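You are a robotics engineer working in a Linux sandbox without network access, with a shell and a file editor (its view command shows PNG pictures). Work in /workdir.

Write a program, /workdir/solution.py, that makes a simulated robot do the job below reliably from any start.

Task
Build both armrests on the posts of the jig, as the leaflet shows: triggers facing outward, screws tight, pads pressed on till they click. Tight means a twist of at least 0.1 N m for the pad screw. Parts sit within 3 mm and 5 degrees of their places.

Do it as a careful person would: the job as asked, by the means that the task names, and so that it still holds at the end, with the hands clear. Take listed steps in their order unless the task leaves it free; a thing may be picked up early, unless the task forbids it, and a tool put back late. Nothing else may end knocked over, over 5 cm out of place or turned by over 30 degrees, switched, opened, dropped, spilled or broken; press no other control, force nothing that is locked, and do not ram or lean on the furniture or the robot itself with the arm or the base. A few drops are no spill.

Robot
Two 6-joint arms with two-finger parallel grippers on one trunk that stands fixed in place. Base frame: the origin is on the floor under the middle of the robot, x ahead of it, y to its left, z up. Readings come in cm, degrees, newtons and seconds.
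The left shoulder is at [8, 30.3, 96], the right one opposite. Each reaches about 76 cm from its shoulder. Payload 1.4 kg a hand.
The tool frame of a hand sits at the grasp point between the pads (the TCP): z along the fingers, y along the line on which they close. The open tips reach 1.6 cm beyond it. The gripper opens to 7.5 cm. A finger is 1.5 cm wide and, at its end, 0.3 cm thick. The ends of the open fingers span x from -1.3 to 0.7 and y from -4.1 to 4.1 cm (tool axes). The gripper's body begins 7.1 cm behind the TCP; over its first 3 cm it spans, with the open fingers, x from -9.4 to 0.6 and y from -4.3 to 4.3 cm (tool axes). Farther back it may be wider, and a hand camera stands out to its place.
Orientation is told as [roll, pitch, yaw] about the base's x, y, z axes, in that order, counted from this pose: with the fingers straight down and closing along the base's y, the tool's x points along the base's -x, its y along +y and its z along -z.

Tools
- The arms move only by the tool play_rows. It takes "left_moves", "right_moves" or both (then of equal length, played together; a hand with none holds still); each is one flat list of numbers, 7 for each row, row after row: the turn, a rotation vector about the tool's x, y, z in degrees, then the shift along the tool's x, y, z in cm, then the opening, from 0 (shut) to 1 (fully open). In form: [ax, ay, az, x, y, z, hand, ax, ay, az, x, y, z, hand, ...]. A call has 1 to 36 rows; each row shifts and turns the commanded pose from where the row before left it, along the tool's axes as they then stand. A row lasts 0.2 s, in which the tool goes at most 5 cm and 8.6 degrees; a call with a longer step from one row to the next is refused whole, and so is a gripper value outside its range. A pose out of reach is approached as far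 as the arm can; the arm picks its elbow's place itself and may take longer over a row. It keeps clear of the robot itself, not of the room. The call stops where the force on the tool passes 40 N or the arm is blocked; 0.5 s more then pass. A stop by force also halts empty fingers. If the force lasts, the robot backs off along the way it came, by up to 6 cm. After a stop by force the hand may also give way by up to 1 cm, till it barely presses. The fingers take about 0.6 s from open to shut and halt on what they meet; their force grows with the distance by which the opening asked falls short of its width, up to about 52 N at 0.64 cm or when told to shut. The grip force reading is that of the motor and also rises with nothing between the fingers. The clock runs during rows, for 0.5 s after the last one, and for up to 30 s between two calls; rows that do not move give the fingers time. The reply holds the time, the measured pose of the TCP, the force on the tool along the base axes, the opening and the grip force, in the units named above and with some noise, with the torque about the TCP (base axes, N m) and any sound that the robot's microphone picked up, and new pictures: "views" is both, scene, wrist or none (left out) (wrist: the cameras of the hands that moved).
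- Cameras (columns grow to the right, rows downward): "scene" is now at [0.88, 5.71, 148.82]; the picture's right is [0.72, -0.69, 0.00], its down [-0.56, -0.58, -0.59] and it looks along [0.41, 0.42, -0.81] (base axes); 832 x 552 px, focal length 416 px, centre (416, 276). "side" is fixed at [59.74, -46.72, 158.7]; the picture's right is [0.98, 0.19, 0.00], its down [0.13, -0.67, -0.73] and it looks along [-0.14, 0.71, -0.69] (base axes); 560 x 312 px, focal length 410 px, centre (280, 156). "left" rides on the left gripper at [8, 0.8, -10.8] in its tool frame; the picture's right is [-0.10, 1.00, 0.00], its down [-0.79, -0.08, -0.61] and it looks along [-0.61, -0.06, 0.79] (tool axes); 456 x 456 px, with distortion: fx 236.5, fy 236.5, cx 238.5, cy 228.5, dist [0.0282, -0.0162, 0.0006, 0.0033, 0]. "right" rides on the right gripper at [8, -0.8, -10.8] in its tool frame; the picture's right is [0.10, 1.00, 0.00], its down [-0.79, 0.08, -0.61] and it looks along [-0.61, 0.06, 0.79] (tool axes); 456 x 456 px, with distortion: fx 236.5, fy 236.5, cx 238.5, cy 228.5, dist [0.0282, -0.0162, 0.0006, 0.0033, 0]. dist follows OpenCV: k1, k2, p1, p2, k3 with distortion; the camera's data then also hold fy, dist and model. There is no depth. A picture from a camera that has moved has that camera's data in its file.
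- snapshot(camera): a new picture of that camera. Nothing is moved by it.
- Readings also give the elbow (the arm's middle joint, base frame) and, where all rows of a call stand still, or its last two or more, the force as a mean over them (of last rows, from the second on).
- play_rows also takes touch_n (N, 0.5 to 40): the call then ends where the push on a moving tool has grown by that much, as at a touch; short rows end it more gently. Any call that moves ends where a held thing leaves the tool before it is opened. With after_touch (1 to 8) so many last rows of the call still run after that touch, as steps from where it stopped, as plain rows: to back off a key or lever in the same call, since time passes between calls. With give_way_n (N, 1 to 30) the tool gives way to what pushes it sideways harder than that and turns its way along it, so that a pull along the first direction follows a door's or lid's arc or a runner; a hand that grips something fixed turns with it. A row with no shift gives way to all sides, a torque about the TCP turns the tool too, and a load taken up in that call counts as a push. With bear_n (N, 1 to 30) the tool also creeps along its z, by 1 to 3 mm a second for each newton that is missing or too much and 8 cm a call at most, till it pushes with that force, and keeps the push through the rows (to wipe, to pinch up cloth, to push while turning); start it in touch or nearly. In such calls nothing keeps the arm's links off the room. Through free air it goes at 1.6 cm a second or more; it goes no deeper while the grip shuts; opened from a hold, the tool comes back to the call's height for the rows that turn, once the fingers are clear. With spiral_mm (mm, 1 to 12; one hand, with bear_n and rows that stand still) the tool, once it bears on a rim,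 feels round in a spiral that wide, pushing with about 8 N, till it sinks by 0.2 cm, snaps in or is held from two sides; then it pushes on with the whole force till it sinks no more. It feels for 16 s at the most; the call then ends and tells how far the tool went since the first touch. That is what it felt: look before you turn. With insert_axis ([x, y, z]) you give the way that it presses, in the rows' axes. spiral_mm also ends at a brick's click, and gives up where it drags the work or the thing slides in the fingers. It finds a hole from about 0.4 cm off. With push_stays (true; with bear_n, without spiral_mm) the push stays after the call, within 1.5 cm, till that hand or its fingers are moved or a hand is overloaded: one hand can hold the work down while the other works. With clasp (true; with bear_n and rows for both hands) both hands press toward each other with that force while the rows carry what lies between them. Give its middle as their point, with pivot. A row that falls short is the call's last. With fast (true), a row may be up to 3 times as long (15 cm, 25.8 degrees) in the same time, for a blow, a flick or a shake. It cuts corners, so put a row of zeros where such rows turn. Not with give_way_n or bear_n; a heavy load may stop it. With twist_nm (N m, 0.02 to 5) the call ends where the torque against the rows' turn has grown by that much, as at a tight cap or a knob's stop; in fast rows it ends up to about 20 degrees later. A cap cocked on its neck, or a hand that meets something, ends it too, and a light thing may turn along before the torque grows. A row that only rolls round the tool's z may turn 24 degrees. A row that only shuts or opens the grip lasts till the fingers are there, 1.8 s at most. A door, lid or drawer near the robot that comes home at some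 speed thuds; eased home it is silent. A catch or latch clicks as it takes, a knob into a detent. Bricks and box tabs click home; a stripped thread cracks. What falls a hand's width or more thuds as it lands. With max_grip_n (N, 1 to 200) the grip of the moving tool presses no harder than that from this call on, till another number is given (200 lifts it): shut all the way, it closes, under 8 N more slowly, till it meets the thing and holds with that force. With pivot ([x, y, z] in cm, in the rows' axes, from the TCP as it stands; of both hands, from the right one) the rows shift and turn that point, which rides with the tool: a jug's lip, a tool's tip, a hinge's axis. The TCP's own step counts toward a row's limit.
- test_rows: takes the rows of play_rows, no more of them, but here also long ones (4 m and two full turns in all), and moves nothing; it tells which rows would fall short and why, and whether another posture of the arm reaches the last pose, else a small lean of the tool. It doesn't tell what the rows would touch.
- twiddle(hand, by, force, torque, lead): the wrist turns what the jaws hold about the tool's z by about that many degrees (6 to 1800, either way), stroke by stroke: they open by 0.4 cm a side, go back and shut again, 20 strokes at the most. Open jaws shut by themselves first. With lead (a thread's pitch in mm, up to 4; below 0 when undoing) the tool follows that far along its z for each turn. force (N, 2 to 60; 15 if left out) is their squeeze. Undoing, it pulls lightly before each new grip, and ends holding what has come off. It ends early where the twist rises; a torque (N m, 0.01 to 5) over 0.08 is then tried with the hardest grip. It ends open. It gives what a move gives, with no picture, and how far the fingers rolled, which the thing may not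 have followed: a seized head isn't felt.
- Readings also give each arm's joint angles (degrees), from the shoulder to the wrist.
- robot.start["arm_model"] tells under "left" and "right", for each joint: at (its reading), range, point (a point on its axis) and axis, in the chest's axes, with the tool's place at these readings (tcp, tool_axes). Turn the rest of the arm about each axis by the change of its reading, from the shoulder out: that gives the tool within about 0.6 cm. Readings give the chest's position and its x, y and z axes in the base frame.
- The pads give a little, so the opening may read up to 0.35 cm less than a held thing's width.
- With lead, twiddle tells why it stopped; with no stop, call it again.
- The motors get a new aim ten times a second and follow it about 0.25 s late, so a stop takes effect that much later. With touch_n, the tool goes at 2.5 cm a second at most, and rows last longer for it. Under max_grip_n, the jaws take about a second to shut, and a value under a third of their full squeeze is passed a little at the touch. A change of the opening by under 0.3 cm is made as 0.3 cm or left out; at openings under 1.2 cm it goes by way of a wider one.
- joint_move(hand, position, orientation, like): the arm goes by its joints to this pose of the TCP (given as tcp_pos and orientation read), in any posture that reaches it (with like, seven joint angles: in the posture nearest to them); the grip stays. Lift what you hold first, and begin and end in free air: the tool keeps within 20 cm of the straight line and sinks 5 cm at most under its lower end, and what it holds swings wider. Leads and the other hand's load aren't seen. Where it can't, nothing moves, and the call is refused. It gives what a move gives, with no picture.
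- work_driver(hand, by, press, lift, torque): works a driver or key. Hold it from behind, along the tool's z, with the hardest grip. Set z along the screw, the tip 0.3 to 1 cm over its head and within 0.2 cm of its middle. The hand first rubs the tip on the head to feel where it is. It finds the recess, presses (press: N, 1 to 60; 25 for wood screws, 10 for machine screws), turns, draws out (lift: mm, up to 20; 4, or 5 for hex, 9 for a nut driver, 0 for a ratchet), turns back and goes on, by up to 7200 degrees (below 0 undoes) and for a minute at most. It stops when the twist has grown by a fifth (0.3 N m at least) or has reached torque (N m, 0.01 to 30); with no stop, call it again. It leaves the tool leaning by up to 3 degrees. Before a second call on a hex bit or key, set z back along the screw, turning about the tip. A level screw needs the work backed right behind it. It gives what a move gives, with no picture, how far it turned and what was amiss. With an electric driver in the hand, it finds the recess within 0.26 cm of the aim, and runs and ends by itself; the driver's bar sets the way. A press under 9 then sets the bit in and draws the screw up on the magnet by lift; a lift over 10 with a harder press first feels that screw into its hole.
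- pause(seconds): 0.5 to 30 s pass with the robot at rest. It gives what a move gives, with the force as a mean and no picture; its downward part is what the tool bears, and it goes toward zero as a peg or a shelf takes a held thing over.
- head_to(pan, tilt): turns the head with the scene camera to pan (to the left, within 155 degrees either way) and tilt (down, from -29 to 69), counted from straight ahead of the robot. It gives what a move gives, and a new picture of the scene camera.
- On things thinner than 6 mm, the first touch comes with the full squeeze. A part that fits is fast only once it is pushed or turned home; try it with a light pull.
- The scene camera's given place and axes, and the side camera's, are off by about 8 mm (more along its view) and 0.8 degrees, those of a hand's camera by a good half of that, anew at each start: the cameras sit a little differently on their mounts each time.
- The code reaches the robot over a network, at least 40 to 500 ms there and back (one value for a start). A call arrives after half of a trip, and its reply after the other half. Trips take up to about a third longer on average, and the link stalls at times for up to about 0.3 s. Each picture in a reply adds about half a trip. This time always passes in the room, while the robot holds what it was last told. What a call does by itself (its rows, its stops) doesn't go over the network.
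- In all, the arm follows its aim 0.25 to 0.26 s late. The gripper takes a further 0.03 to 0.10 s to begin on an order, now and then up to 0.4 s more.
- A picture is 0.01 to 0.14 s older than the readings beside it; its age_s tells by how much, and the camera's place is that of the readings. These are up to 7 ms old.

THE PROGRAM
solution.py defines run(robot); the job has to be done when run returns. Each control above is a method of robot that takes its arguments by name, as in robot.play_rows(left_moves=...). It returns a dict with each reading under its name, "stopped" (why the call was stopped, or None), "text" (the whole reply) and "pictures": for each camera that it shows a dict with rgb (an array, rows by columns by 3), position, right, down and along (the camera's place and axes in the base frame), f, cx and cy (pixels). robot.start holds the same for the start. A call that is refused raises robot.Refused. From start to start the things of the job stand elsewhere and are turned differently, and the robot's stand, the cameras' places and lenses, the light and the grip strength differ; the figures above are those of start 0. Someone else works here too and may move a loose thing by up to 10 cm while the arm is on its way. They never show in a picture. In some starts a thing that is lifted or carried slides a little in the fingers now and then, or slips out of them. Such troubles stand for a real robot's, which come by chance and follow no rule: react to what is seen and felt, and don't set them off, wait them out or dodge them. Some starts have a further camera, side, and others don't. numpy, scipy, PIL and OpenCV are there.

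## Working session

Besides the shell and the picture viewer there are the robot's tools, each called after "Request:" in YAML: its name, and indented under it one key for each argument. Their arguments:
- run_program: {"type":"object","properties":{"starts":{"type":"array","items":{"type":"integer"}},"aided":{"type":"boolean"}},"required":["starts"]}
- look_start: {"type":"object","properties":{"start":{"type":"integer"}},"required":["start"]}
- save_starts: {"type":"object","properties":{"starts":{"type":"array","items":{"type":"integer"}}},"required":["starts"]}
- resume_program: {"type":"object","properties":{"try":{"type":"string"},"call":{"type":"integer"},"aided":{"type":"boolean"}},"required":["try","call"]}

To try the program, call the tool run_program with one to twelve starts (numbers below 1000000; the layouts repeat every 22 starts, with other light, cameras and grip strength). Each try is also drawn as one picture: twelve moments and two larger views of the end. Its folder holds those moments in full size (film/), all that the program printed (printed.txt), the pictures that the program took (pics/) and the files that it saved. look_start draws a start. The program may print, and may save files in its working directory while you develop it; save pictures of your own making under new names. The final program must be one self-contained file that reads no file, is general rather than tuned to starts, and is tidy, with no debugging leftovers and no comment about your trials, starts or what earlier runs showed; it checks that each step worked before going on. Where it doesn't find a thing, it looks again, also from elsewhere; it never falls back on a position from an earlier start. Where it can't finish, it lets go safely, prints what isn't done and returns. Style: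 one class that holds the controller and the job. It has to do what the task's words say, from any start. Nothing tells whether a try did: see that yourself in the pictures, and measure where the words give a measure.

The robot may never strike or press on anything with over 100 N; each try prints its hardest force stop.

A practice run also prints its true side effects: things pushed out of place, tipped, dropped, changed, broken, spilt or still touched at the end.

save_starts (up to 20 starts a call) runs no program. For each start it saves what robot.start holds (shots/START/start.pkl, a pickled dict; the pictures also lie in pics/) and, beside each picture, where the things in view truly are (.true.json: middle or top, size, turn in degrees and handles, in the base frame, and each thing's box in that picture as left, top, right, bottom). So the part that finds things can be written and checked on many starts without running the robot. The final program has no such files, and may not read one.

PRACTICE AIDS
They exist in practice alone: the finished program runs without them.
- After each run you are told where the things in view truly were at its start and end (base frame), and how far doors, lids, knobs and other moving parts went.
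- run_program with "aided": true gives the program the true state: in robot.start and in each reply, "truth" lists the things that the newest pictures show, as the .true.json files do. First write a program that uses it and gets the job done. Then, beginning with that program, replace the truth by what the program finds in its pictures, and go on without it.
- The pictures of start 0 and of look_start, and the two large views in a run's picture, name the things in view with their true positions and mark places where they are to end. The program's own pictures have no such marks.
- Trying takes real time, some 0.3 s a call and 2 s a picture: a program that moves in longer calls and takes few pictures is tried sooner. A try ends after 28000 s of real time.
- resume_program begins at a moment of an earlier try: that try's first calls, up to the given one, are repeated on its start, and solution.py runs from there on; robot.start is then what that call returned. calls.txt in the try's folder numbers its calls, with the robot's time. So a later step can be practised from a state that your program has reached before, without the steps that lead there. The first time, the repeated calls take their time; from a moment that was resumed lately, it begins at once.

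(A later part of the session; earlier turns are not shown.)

Request:
run_program:
  starts: [77,78,79,80,81,82,83,84,85,87,92,94]
  aided: true

```text
start 77: the program ran to its end; ended at 2598 s after 905 calls; force stops 0; side effects: none; picture: runs/073_start77/film.png
truly, at the start (base frame, cm): arm column middle [30.5, 14.5, 78.2], turned -87.0 degrees; height trigger middle [35.4, -8.6, 74.8], turned 32.0 degrees; trigger spring middle [44.3, 18.2, 74.9], turned -117.0 degrees; pad plate middle [55.4, 16.4, 74.5], turned -62.0 degrees; arm column middle [57.6, -20.6, 78.2], turned 26.0 degrees; height trigger middle [40.6, -22.8, 74.8], turned 124.0 degrees; trigger spring middle [46.1, -10.8, 74.9], turned 54.0 degrees; pad plate middle [49.5, -33.1, 74.5], turned -90.0 degrees; pad screw middle [58.6, 17.6, 74.6], turned 81.0 degrees; pad screw middle [36.6, -4.3, 74.4], turned -126.0 degrees; arm pad middle [47.0, 39.1, 75.4], turned 86.0 degrees; pad screw middle [39.1, 10.0, 74.4], turned 18.0 degrees; pad screw middle [47.4, -0.5, 74.4], turned 137.0 degrees; arm pad middle [46.8, -42.3, 75.4], turned 90.0 degrees; electric cross screwdriver middle [70.0, -18.8, 89.9], turned -90.0 degrees; way bar (green end pushed in: it drives in; red: o middle [69.5, -18.8, 84.8], slid to 0.5 (shut -0.5, open 0.5)
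truly, at the end (base frame, cm): arm column middle [55.6, -10.0, 81.7], turned -90.0 degrees; height trigger middle [55.6, -11.4, 85.1], turned -90.0 degrees; pad plate middle [55.6, 3.8, 86.4], turned -90.0 degrees; arm column middle [55.6, 3.9, 81.7], turned 90.0 degrees; height trigger middle [55.6, 5.3, 85.1], turned 90.0 degrees; pad plate middle [55.6, -10.0, 86.4], turned -91.0 degrees; arm pad middle [55.6, 3.8, 87.3], turned 90.0 degrees; arm pad middle [55.6, -10.0, 87.3], turned 89.0 degrees
truly, parts that move: way bar (green end pushed in: it drives in; red: o slides from -5 (shut) to 5 (open) mm: 5 at the start, 5 to 5 on the way, 5 at the end; electric cross screwdriver shaft turns from 0 (shut) to 360 (open) degrees: 0 at the start, -10775.8 to 0.4 on the way, -10775.7 at the end

start 78: the program ran to its end; ended at 2233 s after 864 calls; force stops 0; side effects: none; picture: runs/073_start78/film.png
truly, at the start (base frame, cm): arm column middle [51.2, 33.4, 78.2], turned 56.0 degrees; height trigger middle [49.2, -26.6, 74.8], turned -43.0 degrees; trigger spring middle [51.1, -18.6, 74.9], turned 17.0 degrees; pad plate middle [59.3, 10.5, 74.5], turned -67.0 degrees; arm column middle [41.5, -28.9, 78.2], turned -162.0 degrees; height trigger middle [30.7, -30.3, 74.8], turned -26.0 degrees; pad plate middle [56.0, -37.4, 74.5], turned 74.0 degrees; pad screw middle [47.4, 11.0, 74.4], turned -39.0 degrees; pad screw middle [57.6, -34.8, 74.9], turned 63.0 degrees; arm pad middle [59.2, 21.4, 75.4], turned -94.0 degrees; pad screw middle [38.9, -8.9, 74.4], turned -150.0 degrees; arm pad middle [50.7, -51.3, 75.4], turned -85.0 degrees; short gas lift middle [41.6, 61.5, 84.1], turned -90.0 degrees; plate screw middle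 [38.5, 71.5, 75.8], turned -90.0 degrees; cross screwdriver middle [60.5, 60.2, 84.1], turned -90.0 degrees; plate screw middle [41.9, 71.5, 75.8], turned -90.0 degrees
truly, at the end (base frame, cm): arm column middle [60.6, -6.1, 81.7], turned 90.0 degrees; height trigger middle [60.6, -4.7, 85.1], turned 90.0 degrees; pad plate middle [60.5, -19.9, 86.4], turned -90.0 degrees; arm column middle [60.6, -20.0, 81.7], turned -90.0 degrees; height trigger middle [60.6, -21.3, 85.1], turned -90.0 degrees; pad plate middle [60.5, -6.0, 86.4], turned 89.0 degrees; arm pad middle [60.5, -6.0, 87.3], turned -91.0 degrees; arm pad middle [60.5, -19.9, 87.3], turned -90.0 degrees
truly, parts that move: way bar (green end pushed in: it drives in; red: o slides from -5 (shut) to 5 (open) mm: 5 at the start, 5 to 5 on the way, 5 at the end; electric cross screwdriver shaft turns from 0 (shut) to 360 (open) degrees: 0 at the start, -9658.8 to 0.3 on the way, -9658.8 at the end

start 79: the program ran to its end; ended at 2161 s after 826 calls; force stops 0; side effects: none; picture: runs/073_start79/film.png
truly, at the start (base frame, cm): arm column middle [32.8, 16.0, 78.2], turned -30.0 degrees; height trigger middle [45.2, 38.1, 74.8], turned -15.0 degrees; trigger spring middle [53.3, 23.8, 74.9], turned -158.0 degrees; pad plate middle [42.1, 26.2, 74.5], turned -80.0 degrees; arm column middle [54.3, -9.3, 78.2], turned 112.0 degrees; height trigger middle [40.7, -6.6, 74.8], turned -25.0 degrees; trigger spring middle [45.8, -11.3, 74.9], turned -42.0 degrees; pad plate middle [53.6, -18.6, 74.5], turned -85.0 degrees; pad screw middle [34.0, -5.7, 74.4], turned 55.0 degrees; arm pad middle [54.3, 48.9, 75.4], turned 174.0 degrees; pad screw middle [36.6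, 25.9, 74.7], turned -101.0 degrees; pad screw middle [47.4, 6.3, 74.4], turned 83.0 degrees; arm pad middle [48.7, -28.5, 75.4], turned -96.0 degrees; edge strip middle [54.1, -39.0, 74.4], turned -90.0 degrees; back slat middle [55.6, -44.0, 75.4], turned 0.0 degrees; back slat middle [55.6, -49.0, 75.4], turned 0.0 degrees
truly, at the end (base frame, cm): arm column middle [55.6, 14.0, 81.7], turned 90.0 degrees; height trigger middle [55.6, -1.4, 85.1], turned -89.0 degrees; pad plate middle [55.5, 13.9, 86.4], turned -89.0 degrees; arm column middle [55.6, 0.0, 81.7], turned -90.0 degrees; height trigger middle [55.6, 15.3, 85.1], turned 89.0 degrees; trigger spring middle [55.6, 13.9, 85.8], turned -44.0 degrees; pad plate middle [55.5, -0.1, 86.4], turned -90.0 degrees; arm pad middle [55.5, 13.9, 87.3], turned 91.0 degrees; arm pad middle [55.5, -0.1, 87.3], turned -90.0 degrees
truly, parts that move: way bar (green end pushed in: it drives in; red: o slides from -5 (shut) to 5 (open) mm: 5 at the start, 5 to 5 on the way, 5 at the end; electric cross screwdriver shaft turns from 0 (shut) to 360 (open) degrees: 0 at the start, -9633 to 0.1 on the way, -9632.9 at the end

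start 80: the program ran to its end; ended at 7238 s after 1580 calls; force stops 0; side effects: none; picture: runs/073_start80/film.png
truly, at the start (base frame, cm): arm column middle [54.2, 31.7, 78.2], turned -125.0 degrees; height trigger middle [42.3, 20.0, 74.8], turned -30.0 degrees; trigger spring middle [31.6, 13.2, 74.9], turned 105.0 degrees; pad plate middle [57.7, 21.4, 74.5], turned -102.0 degrees; arm column middle [57.4, -16.2, 78.2], turned 69.0 degrees; height trigger middle [43.8, -16.8, 74.8], turned 89.0 degrees; trigger spring middle [41.7, -26.1, 74.9], turned -49.0 degrees; pad plate middle [54.7, -25.4, 74.5], turned -86.0 degrees; pad screw middle [66.5, 13.4, 74.4], turned -91.0 degrees; pad screw middle [43.6, 14.0, 74.4], turned 78.0 degrees; arm pad middle [55.8, 49.9, 75.4], turned -115.0 degrees; pad screw middle [38.6, -12.0, 74.4], turned -152.0 degrees; arm pad middle [40.0, -36.8, 75.4], turned 82.0 degrees; short gas lift middle [36.6, 76.5, 84.1], turned -90.0 degrees; edge strip middle [54.1, -44.0, 74.4], turned -90.0 degrees; back slat middle [55.6, -49.0, 75.4], turned 0.0 degrees
truly, at the end (base frame, cm): arm column middle [55.6, -5.0, 81.7], turned -90.0 degrees; height trigger middle [55.6, -6.4, 85.1], turned -90.0 degrees; pad plate middle [55.6, 9.1, 86.4], turned -90.0 degrees; arm column middle [55.6, 9.0, 81.7], turned 90.0 degrees; height trigger middle [55.7, 10.3, 85.1], turned 89.0 degrees; trigger spring middle [55.6, 8.9, 85.8], turned -7.0 degrees; pad plate middle [55.5, -5.0, 86.4], turned -89.0 degrees; pad screw middle [51.8, 8.6, 86.5], turned -75.0 degrees; pad screw middle [59.2, 9.0, 86.3], turned -164.0 degrees; arm pad middle [55.8, 49.9, 75.4], turned -115.0 degrees; pad screw middle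 [54.2, -5.3, 86.6], turned 8.0 degrees; pad screw middle [59.2, -5.0, 86.3], turned 167.0 degrees; arm pad middle [40.0, -36.8, 75.4], turned 82.0 degrees; edge strip middle [54.1, -44.0, 74.4], turned -90.0 degrees; way bar (green end pushed in: it drives in; red: o middle [69.5, -13.8, 84.8], slid to 0.5 (shut -0.5, open 0.5); cross screwdriver middle [70.0, -22.3, 84.1], turned -90.0 degrees
truly, parts that move: way bar (green end pushed in: it drives in; red: o slides from -5 (shut) to 5 (open) mm: 5 at the start, 5 to 5 on the way, 5 at the end; electric cross screwdriver shaft turns from 0 (shut) to 360 (open) degrees: 0 at the start, 0 to 0 on the way, 0 at the end
Setback while trying to mount a screw: no screw was found
Setback while trying to mount a screw: no screw was found
Setback while trying to mount a screw: no screw was found
Setback while trying to mount a screw: no screw was found
Setback while trying to mount a screw: no screw was found
Setback while trying to mount a screw: no screw was found
Setback while trying to mount a screw: no screw was found
Setback while trying to mount a screw: no screw was found
Setback while trying to mount a screw: no screw was found

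start 81: the program ran to its end; ended at 4531 s after 1993 calls; force stops 0; side effects: ar drivers power is still touched; picture: runs/073_start81/film.png
truly, at the start (base frame, cm): arm column middle [53.0, 12.6, 78.2], turned -160.0 degrees; height trigger middle [28.6, 18.0, 74.8], turned -32.0 degrees; trigger spring middle [37.9, 25.6, 74.9], turned 23.0 degrees; pad plate middle [51.2, 24.0, 74.5], turned -90.0 degrees; arm column middle [44.3, -20.6, 78.2], turned 93.0 degrees; height trigger middle [31.6, -25.9, 74.8], turned 36.0 degrees; trigger spring middle [32.3, -20.9, 74.9], turned 37.0 degrees; pad plate middle [53.4, -29.0, 74.5], turned -87.0 degrees; pad screw middle [59.8, -19.1, 74.4], turned -14.0 degrees; pad screw middle [48.5, 3.3, 74.4], turned 9.0 degrees; arm pad middle [53.7, 39.2, 75.4], turned -43.0 degrees; pad screw middle [46.9, 23.7, 74.7], turned 77.0 degrees; pad screw middle [37.8, -15.6, 74.4], turned 172.0 degrees; arm pad middle [40.6, -40.0, 75.4], turned -109.0 degrees; short gas lift middle [36.6, 71.5, 84.1], turned -90.0 degrees; cross screwdriver middle [55.5, 70.2, 84.1], turned -90.0 degrees
truly, at the end (base frame, cm): arm column middle [55.6, -10.1, 81.7], turned -90.0 degrees; height trigger middle [55.5, -11.4, 85.1], turned -90.0 degrees; trigger spring middle [55.5, 4.0, 85.8], turned -17.0 degrees; pad plate middle [55.6, 4.0, 86.4], turned -92.0 degrees; arm column middle [55.6, 4.0, 81.7], turned 90.0 degrees; height trigger middle [55.5, 5.3, 85.1], turned 90.0 degrees; trigger spring middle [55.4, -10.1, 85.8], turned -16.0 degrees; pad plate middle [55.5, -10.1, 86.4], turned -90.0 degrees; pad screw middle [59.2, 4.0, 85.7], turned -17.0 degrees; pad screw middle [59.2, -10.1,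 85.7], turned -15.0 degrees; arm pad middle [53.7, 39.2, 75.4], turned -43.0 degrees; pad screw middle [52.0, 4.0, 85.7], turned 15.0 degrees; pad screw middle [52.6, -8.9, 86.6], turned 100.0 degrees; arm pad middle [40.6, -40.0, 75.4], turned -109.0 degrees; way bar (green end pushed in: it drives in; red: o middle [51.5, -9.9, 97.0], slid to 0.5 (shut -0.5, open 0.5); electric cross screwdriver middle [52.0, -9.6, 102.1], turned -60.0 degrees
truly, parts that move: way bar (green end pushed in: it drives in; red: o slides from -5 (shut) to 5 (open) mm: 5 at the start, 5 to 5 on the way, 5 at the end; electric cross screwdriver shaft turns from 0 (shut) to 360 (open) degrees: 0 at the start, -142646 to 0 on the way, -142646 at the end
Setback while trying to mount a plate: the plate is no longer where it was
Setback while trying to tighten the screws: a screw does not come tight
Setback while trying to tighten the screws: a screw does not come tight
Setback while trying to tighten the screws: a screw does not come tight
Setback while trying to tighten the screws: a screw does not come tight
Setback while trying to tighten the screws: a screw does not come tight
Setback while trying to tighten the screws: a screw does not come tight
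Setback while trying to tighten the screws: a screw does not come tight
Setback while trying to tighten the screws: a screw does not come tight

start 82: the program ran to its end; ended at 4540 s after 1914 calls; force stops 0; side effects: ar drivers power is still touched; picture: runs/073_start82/film.png
truly, at the start (base frame, cm): arm column middle [54.6, 29.1, 78.2], turned -65.0 degrees; height trigger middle [37.9, -3.2, 74.8], turned -99.0 degrees; trigger spring middle [33.1, 7.7, 74.9], turned 142.0 degrees; pad plate middle [38.0, 29.5, 74.5], turned 90.0 degrees; arm column middle [66.0, -0.7, 78.2], turned -72.0 degrees; height trigger middle [28.5, -21.0, 74.8], turned -66.0 degrees; trigger spring middle [46.3, -16.2, 74.9], turned 79.0 degrees; pad plate middle [55.8, -21.5, 74.5], turned -85.0 degrees; pad screw middle [32.4, -10.8, 74.4], turned 143.0 degrees; pad screw middle [58.2, -9.5, 74.4], turned 109.0 degrees; arm pad middle [59.0, 38.5, 75.4], turned -83.0 degrees; pad screw middle [43.0, -9.4, 74.4], turned 149.0 degrees; pad screw middle [42.7, 18.9, 74.4], turned 155.0 degrees; arm pad middle [60.8, -30.0, 75.4], turned 87.0 degrees; edge strip middle [54.1, -39.0, 74.4], turned -90.0 degrees; back slat middle [55.6, -44.0, 75.4], turned 0.0 degrees
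truly, at the end (base frame, cm): arm column middle [55.6, -0.1, 81.7], turned -90.0 degrees; height trigger middle [55.5, -1.4, 85.1], turned -91.0 degrees; trigger spring middle [55.7, 13.8, 86.6], turned -128.0 degrees; pad plate middle [55.7, 14.0, 87.2], turned 90.0 degrees; arm column middle [55.6, 13.9, 82.5], turned 90.0 degrees; height trigger middle [55.6, 15.2, 85.9], turned 90.0 degrees; trigger spring middle [55.6, -0.1, 85.8], turned 95.0 degrees; pad plate middle [55.6, -0.1, 86.4], turned -91.0 degrees; pad screw middle [59.2, -0.1, 86.3], turned -153.0 degrees; pad screw middle [59.2, 13.9, 86.5], turned -27.0 degrees; arm pad middle [59.0, 38.5, 75.4], turned -83.0 degrees; pad screw middle [55.1, 14.3, 87.7], turned -137.0 degrees; arm pad middle [60.8, -30.0, 75.4], turned 87.0 degrees; way bar (green end pushed in: it drives in; red: o middle [51.7, 13.4, 96.2], slid to 0.5 (shut -0.5, open 0.5); electric cross screwdriver middle [51.9, 13.8, 101.3], turned -31.0 degrees; electric cross screwdriver shaft middle [52.0, 13.9, 90.9], turned to -195602.9 degrees (shut 0.0, open 360.0)
truly, parts that move: way bar (green end pushed in: it drives in; red: o slides from -5 (shut) to 5 (open) mm: 5 at the start, 5 to 5 on the way, 5 at the end; electric cross screwdriver shaft turns from 0 (shut) to 360 (open) degrees: 0 at the start, -195603 to 0 on the way, -195603 at the end
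Setback while trying to tighten the screws: a screw does not come tight
Setback while trying to tighten the screws: a screw does not come tight
Setback while trying to tighten the screws: a screw does not come tight
Setback while trying to tighten the screws: a screw does not come tight
Setback while trying to tighten the screws: a screw does not come tight
Setback while trying to tighten the screws: a screw does not come tight
Setback while trying to tighten the screws: a screw does not come tight

start 83: the program ran to its end; ended at 4005 s after 1739 calls; force stops 0; side effects: ar drivers power is still touched; picture: runs/073_start83/film.png
truly, at the start (base frame, cm): arm column middle [58.3, 18.5, 78.2], turned 112.0 degrees; height trigger middle [36.2, 6.9, 74.8], turned -20.0 degrees; trigger spring middle [63.7, 0.0, 74.9], turned -47.0 degrees; pad plate middle [36.8, 24.5, 74.5], turned -93.0 degrees; arm column middle [59.5, -18.9, 78.2], turned -171.0 degrees; height trigger middle [34.2, -30.4, 74.8], turned -33.0 degrees; trigger spring middle [44.5, -35.6, 74.9], turned 90.0 degrees; pad plate middle [56.1, -33.2, 74.5], turned -64.0 degrees; pad screw middle [41.4, 23.1, 75.1], turned 52.0 degrees; pad screw middle [38.6, -1.1, 74.4], turned -107.0 degrees; arm pad middle [47.4, 39.5, 75.4], turned -152.0 degrees; pad screw middle [43.0, -28.9, 74.4], turned -89.0 degrees; pad screw middle [47.5, 11.9, 74.4], turned 122.0 degrees; arm pad middle [37.9, -17.3, 75.4], turned 114.0 degrees; electric cross screwdriver middle [70.0, -18.8, 89.9], turned -90.0 degrees; way bar (green end pushed in: it drives in; red: o middle [69.5, -18.8, 84.8], slid to 0.5 (shut -0.5, open 0.5)
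truly, at the end (base frame, cm): arm column middle [55.6, 4.0, 81.7], turned 90.0 degrees; height trigger middle [55.7, 5.4, 85.1], turned 90.0 degrees; trigger spring middle [55.7, 4.0, 85.9], turned 69.0 degrees; pad plate middle [55.6, 4.0, 86.5], turned -92.0 degrees; arm column middle [55.6, -10.0, 81.7], turned -90.0 degrees; height trigger middle [55.6, -11.4, 85.1], turned -90.0 degrees; pad plate middle [55.5, -10.1, 86.4], turned -91.0 degrees; pad screw middle [52.1, 4.0, 86.4], turned -20.0 degrees; pad screw middle [59.2, -10.0, 86.3], turned 173.0 degrees; arm pad middle [47.4, 39.5, 75.4], turned -152.0 degrees; pad screw middle [58.5, 2.6, 86.6], turned -42.0 degrees; pad screw middle [52.0, -10.0, 86.3], turned -155.0 degrees; arm pad middle [37.9, -17.3, 75.4], turned 114.0 degrees; way bar (green end pushed in: it drives in; red: o middle [58.9, 3.8, 94.5], slid to 0.5 (shut -0.5, open 0.5); electric cross screwdriver middle [59.4, 4.0, 99.6], turned -61.0 degrees; electric cross screwdriver shaft middle [59.3, 4.0, 89.2], turned to -145816.3 degrees (shut 0.0, open 360.0)
truly, parts that move: way bar (green end pushed in: it drives in; red: o slides from -5 (shut) to 5 (open) mm: 5 at the start, 5 to 5 on the way, 5 at the end; electric cross screwdriver shaft turns from 0 (shut) to 360 (open) degrees: 0 at the start, -145816 to 0.2 on the way, -145816 at the end
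Setback while trying to tighten the screws: a screw does not come tight
Setback while trying to tighten the screws: a screw does not come tight
Setback while trying to tighten the screws: a screw does not come tight
Setback while trying to tighten the screws: a screw does not come tight
Setback while trying to tighten the screws: a screw does not come tight
Setback while trying to tighten the screws: a screw does not come tight

start 84: the program ran to its end; ended at 2619 s after 940 calls; force stops 0; side effects: none; picture: runs/073_start84/film.png
truly, at the start (base frame, cm): arm column middle [42.8, 54.7, 78.2], turned -59.0 degrees; height trigger middle [27.1, 40.0, 74.8], turned 83.0 degrees; trigger spring middle [24.6, 48.5, 74.9], turned -162.0 degrees; pad plate middle [35.4, 57.8, 74.5], turned -49.0 degrees; arm column middle [61.9, 29.3, 78.2], turned -139.0 degrees; height trigger middle [51.9, 12.4, 74.8], turned 131.0 degrees; trigger spring middle [51.4, 21.3, 74.9], turned -9.0 degrees; pad plate middle [67.9, 17.9, 74.5], turned -40.0 degrees; arm pad middle [19.0, 68.9, 75.4], turned 148.0 degrees; pad screw middle [20.8, 33.7, 74.4], turned 34.0 degrees; pad screw middle [52.1, 6.1, 74.4], turned 134.0 degrees; arm pad middle [64.1, -0.5, 75.4], turned -57.0 degrees
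truly, at the end (base frame, cm): arm column middle [53.5, 32.2, 81.7], turned -45.0 degrees; height trigger middle [54.4, 31.3, 85.1], turned -46.0 degrees; pad plate middle [43.5, 42.0, 86.4], turned -45.0 degrees; arm column middle [43.6, 42.1, 81.7], turned 135.0 degrees; height trigger middle [42.6, 43.1, 85.1], turned 135.0 degrees; pad plate middle [53.4, 32.3, 86.4], turned -45.0 degrees; arm pad middle [43.5, 42.0, 87.3], turned 135.0 degrees; arm pad middle [53.4, 32.3, 87.3], turned -45.0 degrees; short gas lift middle [-17.6, 76.4, 84.1], turned -45.0 degrees; electric cross screwdriver middle [-9.4, 94.9, 89.9], turned -45.0 degrees; plate screw middle [-26.9, 81.3, 75.8], turned -45.0 degrees; plate screw middle [-24.5, 83.7, 75.8], turned -45.0 degrees
truly, parts that move: way bar (green end pushed in: it drives in; red: o slides from -5 (shut) to 5 (open) mm: 5 at the start, 5 to 5 on the way, 5 at the end; electric cross screwdriver shaft turns from 0 (shut) to 360 (open) degrees: 0 at the start, -9648.7 to 0 on the way, -9648.7 at the end
Setback while trying to mount a plate: the plate is not in the fingers
Setback while trying to mount a plate: the plate is not in the fingers

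start 85: the program ran to its end; ended at 2861 s after 1067 calls; force stops 5, the hardest at 40 N; side effects: none; picture: runs/073_start85/film.png
truly, at the start (base frame, cm): arm column middle [49.5, 39.4, 78.2], turned -4.0 degrees; height trigger middle [34.6, 22.5, 74.8], turned 14.0 degrees; trigger spring middle [48.1, -6.7, 74.9], turned 94.0 degrees; pad plate middle [61.2, 22.3, 74.5], turned -94.0 degrees; arm column middle [66.5, 2.7, 78.2], turned -164.0 degrees; height trigger middle [33.0, -0.1, 74.8], turned 43.0 degrees; trigger spring middle [53.7, -45.3, 74.9], turned 122.0 degrees; pad plate middle [48.3, -27.9, 74.5], turned -95.0 degrees; pad screw middle [42.8, 7.9, 74.4], turned 46.0 degrees; pad screw middle [57.1, -20.2, 74.4], turned -56.0 degrees; arm pad middle [64.6, 39.9, 75.4], turned 11.0 degrees; pad screw middle [36.8, -14.0, 74.4], turned -141.0 degrees; pad screw middle [38.6, 18.4, 74.4], turned 140.0 degrees; arm pad middle [49.7, -36.8, 75.4], turned 90.0 degrees
truly, at the end (base frame, cm): arm column middle [55.6, 3.9, 81.7], turned 90.0 degrees; height trigger middle [55.6, 5.3, 85.1], turned 90.0 degrees; trigger spring middle [55.5, 4.0, 85.8], turned 80.0 degrees; pad plate middle [55.5, 4.0, 86.4], turned -90.0 degrees; arm column middle [55.6, -10.0, 81.7], turned -90.0 degrees; height trigger middle [55.7, -11.3, 85.1], turned -90.0 degrees; pad plate middle [55.5, -10.1, 86.4], turned -91.0 degrees; pad screw middle [52.0, -10.0, 85.7], turned 0.0 degrees; arm pad middle [55.5, 4.0, 87.3], turned 90.0 degrees; pad screw middle [59.2, 3.9, 85.7], turned -20.0 degrees; arm pad middle [55.5, -10.1, 87.3], turned 89.0 degrees
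truly, parts that move: electric cross screwdriver shaft turns from 0 (shut) to 360 (open) degrees: 0 at the start, -9571.6 to 0 on the way, -9571.6 at the end; way bar (green end pushed in: it drives in; red: o slides from -5 (shut) to 5 (open) mm: 5 at the start, 5 to 5 on the way, 5 at the end
Setback while trying to mount a screw: the right arm was stopped: out of reach
Setback while trying to mount a screw: the right arm was stopped: out of reach
Setback while trying to mount a pad: the left arm was stopped: stopped in row 4 (left hand): the force on the tool passed its limit at 40 N (the readings are from after the stop); the commanded pose is now the measured one
Setback while trying to find the parts: the left arm was stopped: stopped in row 5 (left hand): the force on the tool passed its limit at 40 N (the readings are from after the stop); the commanded pose is now the measured one
Setback while trying to find the parts: the left arm was stopped: stopped in row 5 (left hand): the force on the tool passed its limit at 40 N (the readings are from after the stop); the commanded pose is now the measured one
Setback while trying to find the parts: the left arm was stopped: stopped in row 4 (left hand): the force on the tool passed its limit at 40 N (the readings are from after the stop); the commanded pose is now the measured one
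Setback while trying to find the parts: the left arm was stopped: stopped in row 4 (left hand): the force on the tool passed its limit at 40 N (the readings are from after the stop); the commanded pose is now the measured one

start 87: the program ran to its end; ended at 3986 s after 1413 calls; force stops 0; side effects: ar drivers power is still touched; picture: runs/073_start87/film.png
truly, at the start (base frame, cm): arm column middle [32.5, 24.0, 78.2], turned 176.0 degrees; height trigger middle [40.8, 31.3, 74.8], turned -73.0 degrees; trigger spring middle [50.9, 33.9, 74.9], turned 138.0 degrees; pad plate middle [49.3, 42.0, 74.5], turned -87.0 degrees; arm column middle [58.8, -3.2, 78.2], turned -113.0 degrees; height trigger middle [35.0, 9.9, 74.8], turned -79.0 degrees; trigger spring middle [50.5, -2.1, 74.9], turned -106.0 degrees; pad plate middle [36.6, -17.3, 74.5], turned -168.0 degrees; pad screw middle [28.9, 35.7, 74.4], turned 45.0 degrees; pad screw middle [65.4, 16.9, 74.4], turned 120.0 degrees; arm pad middle [39.7, 60.0, 75.4], turned -169.0 degrees; pad screw middle [63.7, 20.2, 74.4], turned -100.0 degrees; pad screw middle [47.2, -8.5, 74.4], turned 124.0 degrees; arm pad middle [60.7, -21.3, 75.4], turned -78.0 degrees; back slat middle [55.6, -39.0, 75.4], turned 0.0 degrees; back slat middle [55.6, -44.0, 75.4], turned 0.0 degrees
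truly, at the end (base frame, cm): arm column middle [55.6, 9.9, 81.7], turned -90.0 degrees; height trigger middle [55.6, 25.4, 85.1], turned 90.0 degrees; trigger spring middle [55.6, 24.1, 85.8], turned 104.0 degrees; pad plate middle [55.7, 24.1, 86.4], turned -93.0 degrees; arm column middle [55.6, 24.0, 81.7], turned 90.0 degrees; height trigger middle [55.7, 8.6, 85.1], turned -89.0 degrees; trigger spring middle [55.6, 9.9, 85.8], turned -108.0 degrees; pad plate middle [55.6, 10.0, 86.4], turned -88.0 degrees; pad screw middle [57.0, 22.9, 86.6], turned -31.0 degrees; pad screw middle [52.0, 9.9, 86.3], turned 160.0 degrees; arm pad middle [39.7, 60.0, 75.4], turned -169.0 degrees; pad screw middle [52.0, 24.1, 86.3], turned 149.0 degrees; pad screw middle [59.2, 9.9, 86.3], turned -163.0 degrees; arm pad middle [60.7, -21.3, 75.4], turned -78.0 degrees; way bar (green end pushed in: it drives in; red: o middle [58.7, 24.0, 94.5], slid to 0.5 (shut -0.5, open 0.5); electric cross screwdriver middle [59.3, 23.8, 99.6], turned -100.0 degrees
truly, parts that move: way bar (green end pushed in: it drives in; red: o slides from -5 (shut) to 5 (open) mm: 5 at the start, 5 to 5 on the way, 5 at the end; electric cross screwdriver shaft turns from 0 (shut) to 360 (open) degrees: 0 at the start, -117117 to 0 on the way, -117117 at the end
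Setback while trying to mount a trigger: the trigger is not in the fingers
Setback while trying to tighten the screws: a screw does not come tight
Setback while trying to tighten the screws: a screw does not come tight
Setback while trying to tighten the screws: a screw does not come tight

start 92: the program ran to its end; ended at 2531 s after 944 calls; force stops 0; side effects: none; picture: runs/073_start92/film.png
truly, at the start (base frame, cm): arm column middle [58.1, 27.5, 78.2], turned 154.0 degrees; height trigger middle [36.6, 5.4, 74.8], turned 42.0 degrees; trigger spring middle [48.6, 27.9, 74.9], turned 7.0 degrees; pad plate middle [35.7, 20.1, 74.5], turned -159.0 degrees; arm column middle [62.6, -35.1, 78.2], turned 179.0 degrees; height trigger middle [46.5, 14.4, 74.8], turned 38.0 degrees; trigger spring middle [37.1, -11.1, 74.9], turned 28.0 degrees; pad plate middle [57.0, -25.0, 74.5], turned -92.0 degrees; pad screw middle [47.9, -20.2, 74.4], turned -49.0 degrees; arm pad middle [42.5, 46.0, 75.4], turned 128.0 degrees; pad screw middle [43.5, 20.3, 74.4], turned 167.0 degrees; pad screw middle [46.7, -9.3, 74.4], turned 114.0 degrees; arm pad middle [47.2, -35.7, 75.4], turned -102.0 degrees; edge strip middle [59.1, -44.0, 74.4], turned -90.0 degrees; back slat middle [60.6, -49.0, 75.4], turned 0.0 degrees; back slat middle [60.6, -54.0, 75.4], turned 0.0 degrees
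truly, at the end (base frame, cm): arm column middle [60.6, 8.9, 81.7], turned 90.0 degrees; height trigger middle [60.5, -6.4, 85.1], turned -90.0 degrees; pad plate middle [60.7, 9.0, 86.4], turned -90.0 degrees; arm column middle [60.6, -5.1, 81.7], turned -90.0 degrees; height trigger middle [60.7, 10.3, 85.1], turned 90.0 degrees; trigger spring middle [60.5, -5.1, 85.8], turned 10.0 degrees; pad plate middle [60.4, -5.1, 86.4], turned -90.0 degrees; arm pad middle [60.7, 9.0, 87.3], turned 90.0 degrees; arm pad middle [60.4, -5.1, 87.3], turned -90.0 degrees
truly, parts that move: way bar (green end pushed in: it drives in; red: o slides from -5 (shut) to 5 (open) mm: 5 at the start, 5 to 5 on the way, 5 at the end; electric cross screwdriver shaft turns from 0 (shut) to 360 (open) degrees: 0 at the start, -9663.4 to 0 on the way, -9663 at the end

start 94: the program ran to its end; ended at 2090 s after 820 calls; force stops 0; side effects: none; picture: runs/073_start94/film.png
truly, at the start (base frame, cm): arm column middle [35.5, 24.4, 78.2], turned 167.0 degrees; height trigger middle [39.1, 35.4, 74.8], turned 81.0 degrees; trigger spring middle [46.3, 16.9, 74.9], turned -45.0 degrees; pad plate middle [50.2, 33.0, 74.5], turned -87.0 degrees; arm column middle [58.3, -11.7, 78.2], turned 118.0 degrees; height trigger middle [35.2, 2.7, 74.8], turned 127.0 degrees; pad plate middle [57.7, -20.0, 74.5], turned -88.0 degrees; pad screw middle [53.0, 30.0, 74.4], turned -96.0 degrees; pad screw middle [65.2, 6.2, 74.4], turned -87.0 degrees; arm pad middle [55.3, 49.2, 75.4], turned -12.0 degrees; pad screw middle [32.2, -3.9, 74.4], turned 156.0 degrees; pad screw middle [43.3, 23.3, 74.4], turned -52.0 degrees; arm pad middle [55.6, -32.0, 75.4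], turned -93.0 degrees; edge strip middle [54.1, -39.0, 74.4], turned -90.0 degrees; back slat middle [55.6, -44.0, 75.4], turned 0.0 degrees; back slat middle [55.6, -49.0, 75.4], turned 0.0 degrees
truly, at the end (base frame, cm): arm column middle [55.6, 13.9, 81.7], turned 90.0 degrees; height trigger middle [55.6, -1.4, 85.1], turned -90.0 degrees; pad plate middle [55.5, 14.0, 86.4], turned -90.0 degrees; arm column middle [55.6, -0.1, 81.7], turned -90.0 degrees; height trigger middle [55.6, 15.3, 85.1], turned 90.0 degrees; pad plate middle [55.5, -0.1, 86.4], turned -90.0 degrees; arm pad middle [55.5, 14.0, 87.3], turned -90.0 degrees; arm pad middle [55.5, -0.1, 87.3], turned -90.0 degrees
truly, parts that move: way bar (green end pushed in: it drives in; red: o slides from -5 (shut) to 5 (open) mm: 5 at the start, 5 to 5 on the way, 5 at the end; electric cross screwdriver shaft turns from 0 (shut) to 360 (open) degrees: 0 at the start, -9766.9 to 0 on the way, -9766.9 at the end
```

```bash
cd /workdir && python3 sm.py 073
```

```text
073_77: inv105 G sc> co> coR2/36 coR1/31 trR1/21 trR1/30 spR1/31 spL1/26 pl> tip@342 plR1/31(@385 0.95 0.15 -0.01) plL1/36 r scR1/39 scL1/30(@497 0.00 0.00 0.68) scL0/30(@497 0.00 0.00 0.68) scL0/30(@497 0.00 0.00 0.68) scL0/33(@500 0.82 0.33 0.47) sc>~ r r scL1/38(@560 0.00 0.00 0.68) scL0/38(@560 0.00 0.00 0.68) scL0/38(@560 0.00 0.00 0.68) scL0/41(@563 0.74 0.23 0.78) sc> scR1/31 T2 T1 T2 T1 paL1/26 snap@863 paR1/26 snap@902 DONE @905 t=2598 real=2987 cpu=333
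073_78: inv42 G sp>~ co> coR1/32 co> coR1/33 trR2/31 tr> trR2/34 spR1/23 spR1/32 plR1/29 plR1/28 r scL1/29 r scR1/29 sc>~ sc> sc> scR1/45 scR1/36(@569 0.76 0.30 0.77) T1 T1 T1 T1 pa> paR1/29 snap@798 paR1/34(@838 0.95 0.21 0.17) stop@845(6 (right hand): the arm was blocked (hand on something ) stop@848(6 (right hand): the arm was blocked (hand on something ) stop@851(6 (right hand): the arm was blocked (hand on something ) stop@854(6 (right hand): the arm was blocked (hand on something ) stop@857(6 (right hand): the arm was blocked (hand on something ) stop@860(8 (right hand): the arm was blocked (hand on something ) DONE @864 t=2233 real=2551 cpu=228
073_79: inv47 G sc> co> coL1/26 coR1/27 trL2/44 trL3/42 spL1/39 spL1/28 pl> tip@312 plR1/23 plL1/30 scL1/36 sc> N@424 N@433 r scR1/39 scL1/36 scL1/45 stop@608(2 (right hand): the arm was blocked; the commanded pose) T2 stop@638(1 (right hand): the arm was blocked; the commanded pose) T1 stop@669(1 (right hand): the arm was blocked; the commanded pose) T1 T1 paL1/26 snap@778 paR1/28 snap@822 DONE @826 t=2161 real=2509 cpu=209
073_80: inv40 G sc>~ coL1/29 coR1/27 trL1/27 trR1/31 spR1/26 r spR1/39 plL1/22 pl> tip@292 plR1/32(@336 0.93 0.12 0.00) scR1/24 scL1/32 scR1/31(@429 0.49 0.06 0.91) 
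   !!508 no screw was found
   
   !!648 no screw was found
   
   !!780 no screw was found
   
   !!879 no screw was found
   
   !!1031 no screw was found
   
   !!1194 no screw was found
   N@1335 
   !!1353 no screw was found
   
   !!1510 no screw was found
   
   !!1580 no screw was found
   GAVEUP @1580 t=7238 real=5575 cpu=744
073_81: inv50 G sc>~ coR1/29 co> coR1/32 trR1/27 trL2/34 spL1/24 spR1/26(@273 0.92 0.12 0.11) pl> tip@285 plR1/32 
   !!339 the plate is no longer where it was
   plL1/45 sc>~ sc> sc> scL1/39 scR1/36 scR1/43(@560 0.43 0.22 1.02) scR0/43(@560 0.50 0.21 1.01) r scR1/40 T1 T1 T1 
   !!814 a screw does not come tight
   
   !!937 a screw does not come tight
   
   !!1054 a screw does not come tight
   stop@1174(1 (right hand): the arm was blocked; the commanded pose) stop@1175(2 (right hand): the arm was blocked; the commanded pose) 
   !!1192 a screw does not come tight
   stop@1283(1 (right hand): the arm was blocked; the commanded pose) stop@1284(3 (right hand): the arm was blocked; the commanded pose) stop@1382(1 (right hand): the arm was blocked; the commanded pose) stop@1383(3 (right hand): the arm was blocked; the commanded pose) stop@1392(1 (right hand): the arm was blocked; the commanded pose) 
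   !!1399 a screw does not come tight
   stop@1469(1 (right hand): the arm was blocked; the commanded pose) stop@1474(1 (right hand): the arm was blocked; the commanded pose) stop@1518(1 (right hand): the arm was blocked; the commanded pose) stop@1519(3 (right hand): the arm was blocked; the commanded pose) stop@1522(1 (right hand): the arm was blocked; the commanded pose) stop@1571(1 (right hand): the arm was blocked; the commanded pose) stop@1578(1 (right hand): the arm was blocked; the commanded pose) 
   !!1585 a screw does not come tight
   stop@1650(1 (right hand): the arm was blocked; the commanded pose) stop@1651(2 (right hand): the arm was blocked; the commanded pose) stop@1701(1 (right hand): the arm was blocked; the commanded pose) stop@1708(1 (right hand): the arm was blocked; the commanded pose) stop@1709(2 (right hand): the arm was blocked; the commanded pose) stop@1760(1 (right hand): the arm was blocked; the commanded pose) stop@1763(1 (right hand): the arm was blocked; the commanded pose) 
   !!1776 a screw does not come tight
   stop@1858(1 (right hand): the arm was blocked; the commanded pose) stop@1861(1 (right hand): the arm was blocked; the commanded pose) stop@1870(1 (right hand): the arm was blocked; the commanded pose) stop@1909(1 (right hand): the arm was blocked; the commanded pose) stop@1910(3 (right hand): the arm was blocked; the commanded pose) stop@1975(1 (right hand): the arm was blocked; the commanded pose) stop@1976(3 (right hand): the arm was blocked; the commanded pose) 
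   !!1993 a screw does not come tight
   HALTED @1993 t=4531 real=6297 cpu=458
073_82: inv37 coL1/31 co> N@81 coL1/33 tr> tr>~ trL1/23 trR4/52 spR1/32 r spL1/24 plL1/27 plR1/34 r scR1/35 sc> sc> r r scR1/42 scL1/43 scL1/28(@547 0.25 0.23 0.80) scL0/28(@547 0.38 0.08 1.24) scL0/28(@547 0.38 0.08 1.24) scL0/31 stop@564(16 (right hand): the arm was blocked; the commanded pos) T1 stop@630(6 (right hand): the arm was blocked; the commanded pose) stop@631(2 (right hand): the arm was blocked; the commanded pose) stop@661(6 (right hand): the arm was blocked; the commanded pose) stop@662(2 (right hand): the arm was blocked; the commanded pose) 
   !!693 a screw does not come tight
   stop@862(1 (right hand): the arm was blocked; the commanded pose) 
   !!869 a screw does not come tight
   stop@995(1 (right hand): the arm was blocked; the commanded pose) stop@996(3 (right hand): the arm was blocked; the commanded pose) 
   !!1062 a screw does not come tight
   stop@1158(1 (right hand): the arm was blocked; the commanded pose) stop@1226(1 (right hand): the arm was blocked; the commanded pose) 
   !!1274 a screw does not come tight
   
   !!1410 a screw does not come tight
   stop@1557(9 (right hand): the arm was blocked; the commanded pose) stop@1610(1 (right hand): the arm was blocked; the commanded pose) stop@1621(1 (right hand): the arm was blocked; the commanded pose) 
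   !!1628 a screw does not come tight
   
   !!1790 a screw does not come tight
   stop@1895(1 (right hand): the arm was blocked; the commanded pose) stop@1896(3 (right hand): the arm was blocked; the commanded pose) HALTED @1914 t=4540 real=6519 cpu=437
073_83: inv41 G sp> coL1/26 co>~ coR1/28 trR1/22 trL4/62 spR1/23 spL1/21 pl> tip@288 plR1/29 plL1/38 sc> scR1/45 sc> sc> scR1/26 r scR1/40(@536 0.38 0.18 0.73) scR0/40(@536 0.38 0.18 0.73) scR0/40(@536 0.39 0.18 1.32) scR0/43(@539 0.47 0.09 0.31) scR1/36 stop@634(1 (right hand): the arm was blocked; the commanded pose) stop@635(2 (right hand): the arm was blocked; the commanded pose) stop@638(1 (right hand): the arm was blocked; the commanded pose) stop@692(1 (right hand): the arm was blocked; the commanded pose) stop@693(2 (right hand): the arm was blocked; the commanded pose) 
   !!710 a screw does not come tight
   stop@788(2 (right hand): the arm was blocked; the commanded pose) stop@836(1 (right hand): the arm was blocked; the commanded pose) stop@837(2 (right hand): the arm was blocked; the commanded pose) stop@838(2 (right hand): the arm was blocked; the commanded pose) stop@883(1 (right hand): the arm was blocked; the commanded pose) stop@884(2 (right hand): the arm was blocked; the commanded pose) stop@885(2 (right hand): the arm was blocked; the commanded pose) 
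   !!898 a screw does not come tight
   stop@962(1 (right hand): the arm was blocked; the commanded pose) stop@963(2 (right hand): the arm was blocked; the commanded pose) stop@964(2 (right hand): the arm was blocked; the commanded pose) stop@1000(2 (right hand): the arm was blocked; the commanded pose) stop@1055(1 (right hand): the arm was blocked; the commanded pose) 
   !!1074 a screw does not come tight
   stop@1134(1 (right hand): the arm was blocked; the commanded pose) stop@1200(1 (right hand): the arm was blocked; the commanded pose) stop@1201(2 (right hand): the arm was blocked; the commanded pose) stop@1204(1 (right hand): the arm was blocked; the commanded pose) stop@1237(1 (right hand): the arm was blocked; the commanded pose) 
   !!1256 a screw does not come tight
   stop@1334(1 (right hand): the arm was blocked; the commanded pose) stop@1335(2 (right hand): the arm was blocked; the commanded pose) stop@1346(1 (right hand): the arm was blocked; the commanded pose) stop@1416(1 (right hand): the arm was blocked; the commanded pose) stop@1417(2 (right hand): the arm was blocked; the commanded pose) stop@1466(1 (right hand): the arm was blocked; the commanded pose) stop@1467(2 (right hand): the arm was blocked; the commanded pose) 
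   !!1486 a screw does not come tight
   stop@1557(1 (right hand): the arm was blocked; the commanded pose) stop@1562(1 (right hand): the arm was blocked; the commanded pose) stop@1565(1 (right hand): the arm was blocked; the commanded pose) stop@1589(2 (right hand): the arm was blocked; the commanded pose) stop@1640(1 (right hand): the arm was blocked; the commanded pose) stop@1649(1 (right hand): the arm was blocked; the commanded pose) 
   !!1658 a screw does not come tight
   stop@1737(1 (right hand): the arm was blocked; the commanded pose) HALTED @1739 t=4005 real=6506 cpu=359
073_84: inv75 coL1/27 co> G sc>~ coL1/29 trL2/44 tr> N@237 trL1/38 spL1/29(@317 1.00 0.14 0.36) r r spL1/36 plL1/28 pl>~ 
   !!401 the plate is not in the fingers
   pl>~ 
   !!415 the plate is not in the fingers
   plL1/30 RAKE@452 sc> sc>~ scL1/34 scL1/48 sc> scL1/35 scL1/28 T1 T1 T1 T1 paL1/28(@882 0.99 0.24 0.15) snap@895 paL1/29 snap@937 DONE @940 t=2619 real=2930 cpu=331
073_85: inv50 co>~ co> coR1/28 co> coL1/35 trL1/34 trR2/45 spL1/27 r r r r r spR3/82(@380 0.65 0.12 -0.15) plR4/88 plL1/31 scR1/25 scL1/32 
   !!580 the right arm was stopped: out of reach
   sc> sc> 
   !!621 the right arm was stopped: out of reach
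   scR1/46 r scR1/32 stop@717(9 (right hand): the arm was blocked; the commanded pose) stop@718(2 (right hand): the arm was blocked; the commanded pose) stop@720(8 (right hand): the arm was blocked; the commanded pose) stop@721(2 (right hand): the arm was blocked; the commanded pose) stop@722(10 (right hand): the arm was blocked; the commanded pos) stop@723(1 (right hand): the arm was blocked; the commanded pose) stop@724(10 (right hand): the arm was blocked; the commanded pos) stop@725(1 (right hand): the arm was blocked; the commanded pose) T1 T1 T1 T1 paR1/29 snap@911 pa>~ stop@939(4 (left hand): the force on the tool passed its limit a) 
   !!939 the left arm was stopped: stopped in row 4 (left hand): the force on the tool passed its l
   stop@956(5 (left hand): the force on the tool passed its limit a) 
   !!956 the left arm was stopped: stopped in row 5 (left hand): the force on the tool passed its l
   stop@972(5 (left hand): the force on the tool passed its limit a) 
   !!972 the left arm was stopped: stopped in row 5 (left hand): the force on the tool passed its l
   stop@988(4 (left hand): the force on the tool passed its limit a) 
   !!988 the left arm was stopped: stopped in row 4 (left hand): the force on the tool passed its l
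   stop@1006(4 (left hand): the force on the tool passed its limit a) 
   !!1006 the left arm was stopped: stopped in row 4 (left hand): the force on the tool passed its l
   paL1/31 snap@1064 DONE @1067 t=2861 real=3243 cpu=300
073_87: inv102 G sc>~ G sc> coL1/27 co> coL1/27 trL1/26 tr> 
   !!256 the trigger is not in the fingers
   tr> trL1/29 spL1/29 r spL1/47 plL1/34 plL1/35 sc> sc> scL1/30(@523 0.71 0.23 0.89) scL1/36 r r r r scL2/68 r r r scL1/40(@675 0.64 0.22 0.68) stop@780(1 (left hand): the arm was blocked; the commanded pose ) stop@781(3 (left hand): the arm was blocked; the commanded pose ) stop@786(1 (left hand): the arm was blocked; the commanded pose ) 
   !!797 a screw does not come tight
   stop@907(1 (left hand): the arm was blocked; the commanded pose ) stop@957(1 (left hand): the arm was blocked; the commanded pose ) stop@1006(1 (left hand): the arm was blocked; the commanded pose ) 
   !!1027 a screw does not come tight
   stop@1105(1 (left hand): the arm was blocked; the commanded pose ) stop@1198(1 (left hand): the arm was blocked; the commanded pose ) stop@1199(3 (left hand): the arm was blocked; the commanded pose ) 
   !!1216 a screw does not come tight
   stop@1344(1 (left hand): the arm was blocked; the commanded pose ) stop@1404(1 (left hand): the arm was blocked; the commanded pose ) stop@1405(3 (left hand): the arm was blocked; the commanded pose ) HALTED @1413 t=3986 real=6506 cpu=317
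073_92: inv62 G RAKE@63 G RAKE@81 coL1/29 co>~ coR1/31 trL8/108 trR5/67 spR1/20 spL1/31 plL1/29(@435 0.94 0.14 -0.01) plR1/40 sc> sc> sc> scL1/38 r scL1/35 scL1/30(@641 0.81 0.21 0.70) sc>~ scR1/36 stop@697(9 (right hand): the arm was blocked; the commanded pose) T1 T1 T1 T1 paL1/26 snap@889 paR1/26 stop@931(6 (right hand): the arm was blocked (hand on something ) stop@934(6 (right hand): the arm was blocked (hand on something ) stop@937(6 (right hand): the arm was blocked (hand on something ) stop@940(8 (right hand): the arm was blocked (hand on something ) DONE @944 t=2531 real=2955 cpu=387
073_94: inv36 G sc>~ coL1/26 co> coL1/32 trL1/26 tr> trR1/22 spL1/22 spL1/29 plL1/24 plR1/35 scL1/36 r scR1/35(@397 0.71 0.39 0.76) sc> r r r r r r r scL3/78 r scR1/40 stop@568(2 (right hand): the arm was blocked; the commanded pose) stop@571(1 (right hand): the arm was blocked; the commanded pose) T1 stop@602(2 (right hand): the arm was blocked; the commanded pose) stop@603(2 (right hand): the arm was blocked; the commanded pose) stop@604(2 (right hand): the arm was blocked; the commanded pose) T1 stop@655(2 (right hand): the arm was blocked; the commanded pose) stop@656(2 (right hand): the arm was blocked; the commanded pose) T1 stop@697(1 (right hand): the arm was blocked; the commanded pose) T1 paL1/31 snap@773 paR1/26 snap@816 DONE @820 t=2090 real=2719 cpu=199
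```

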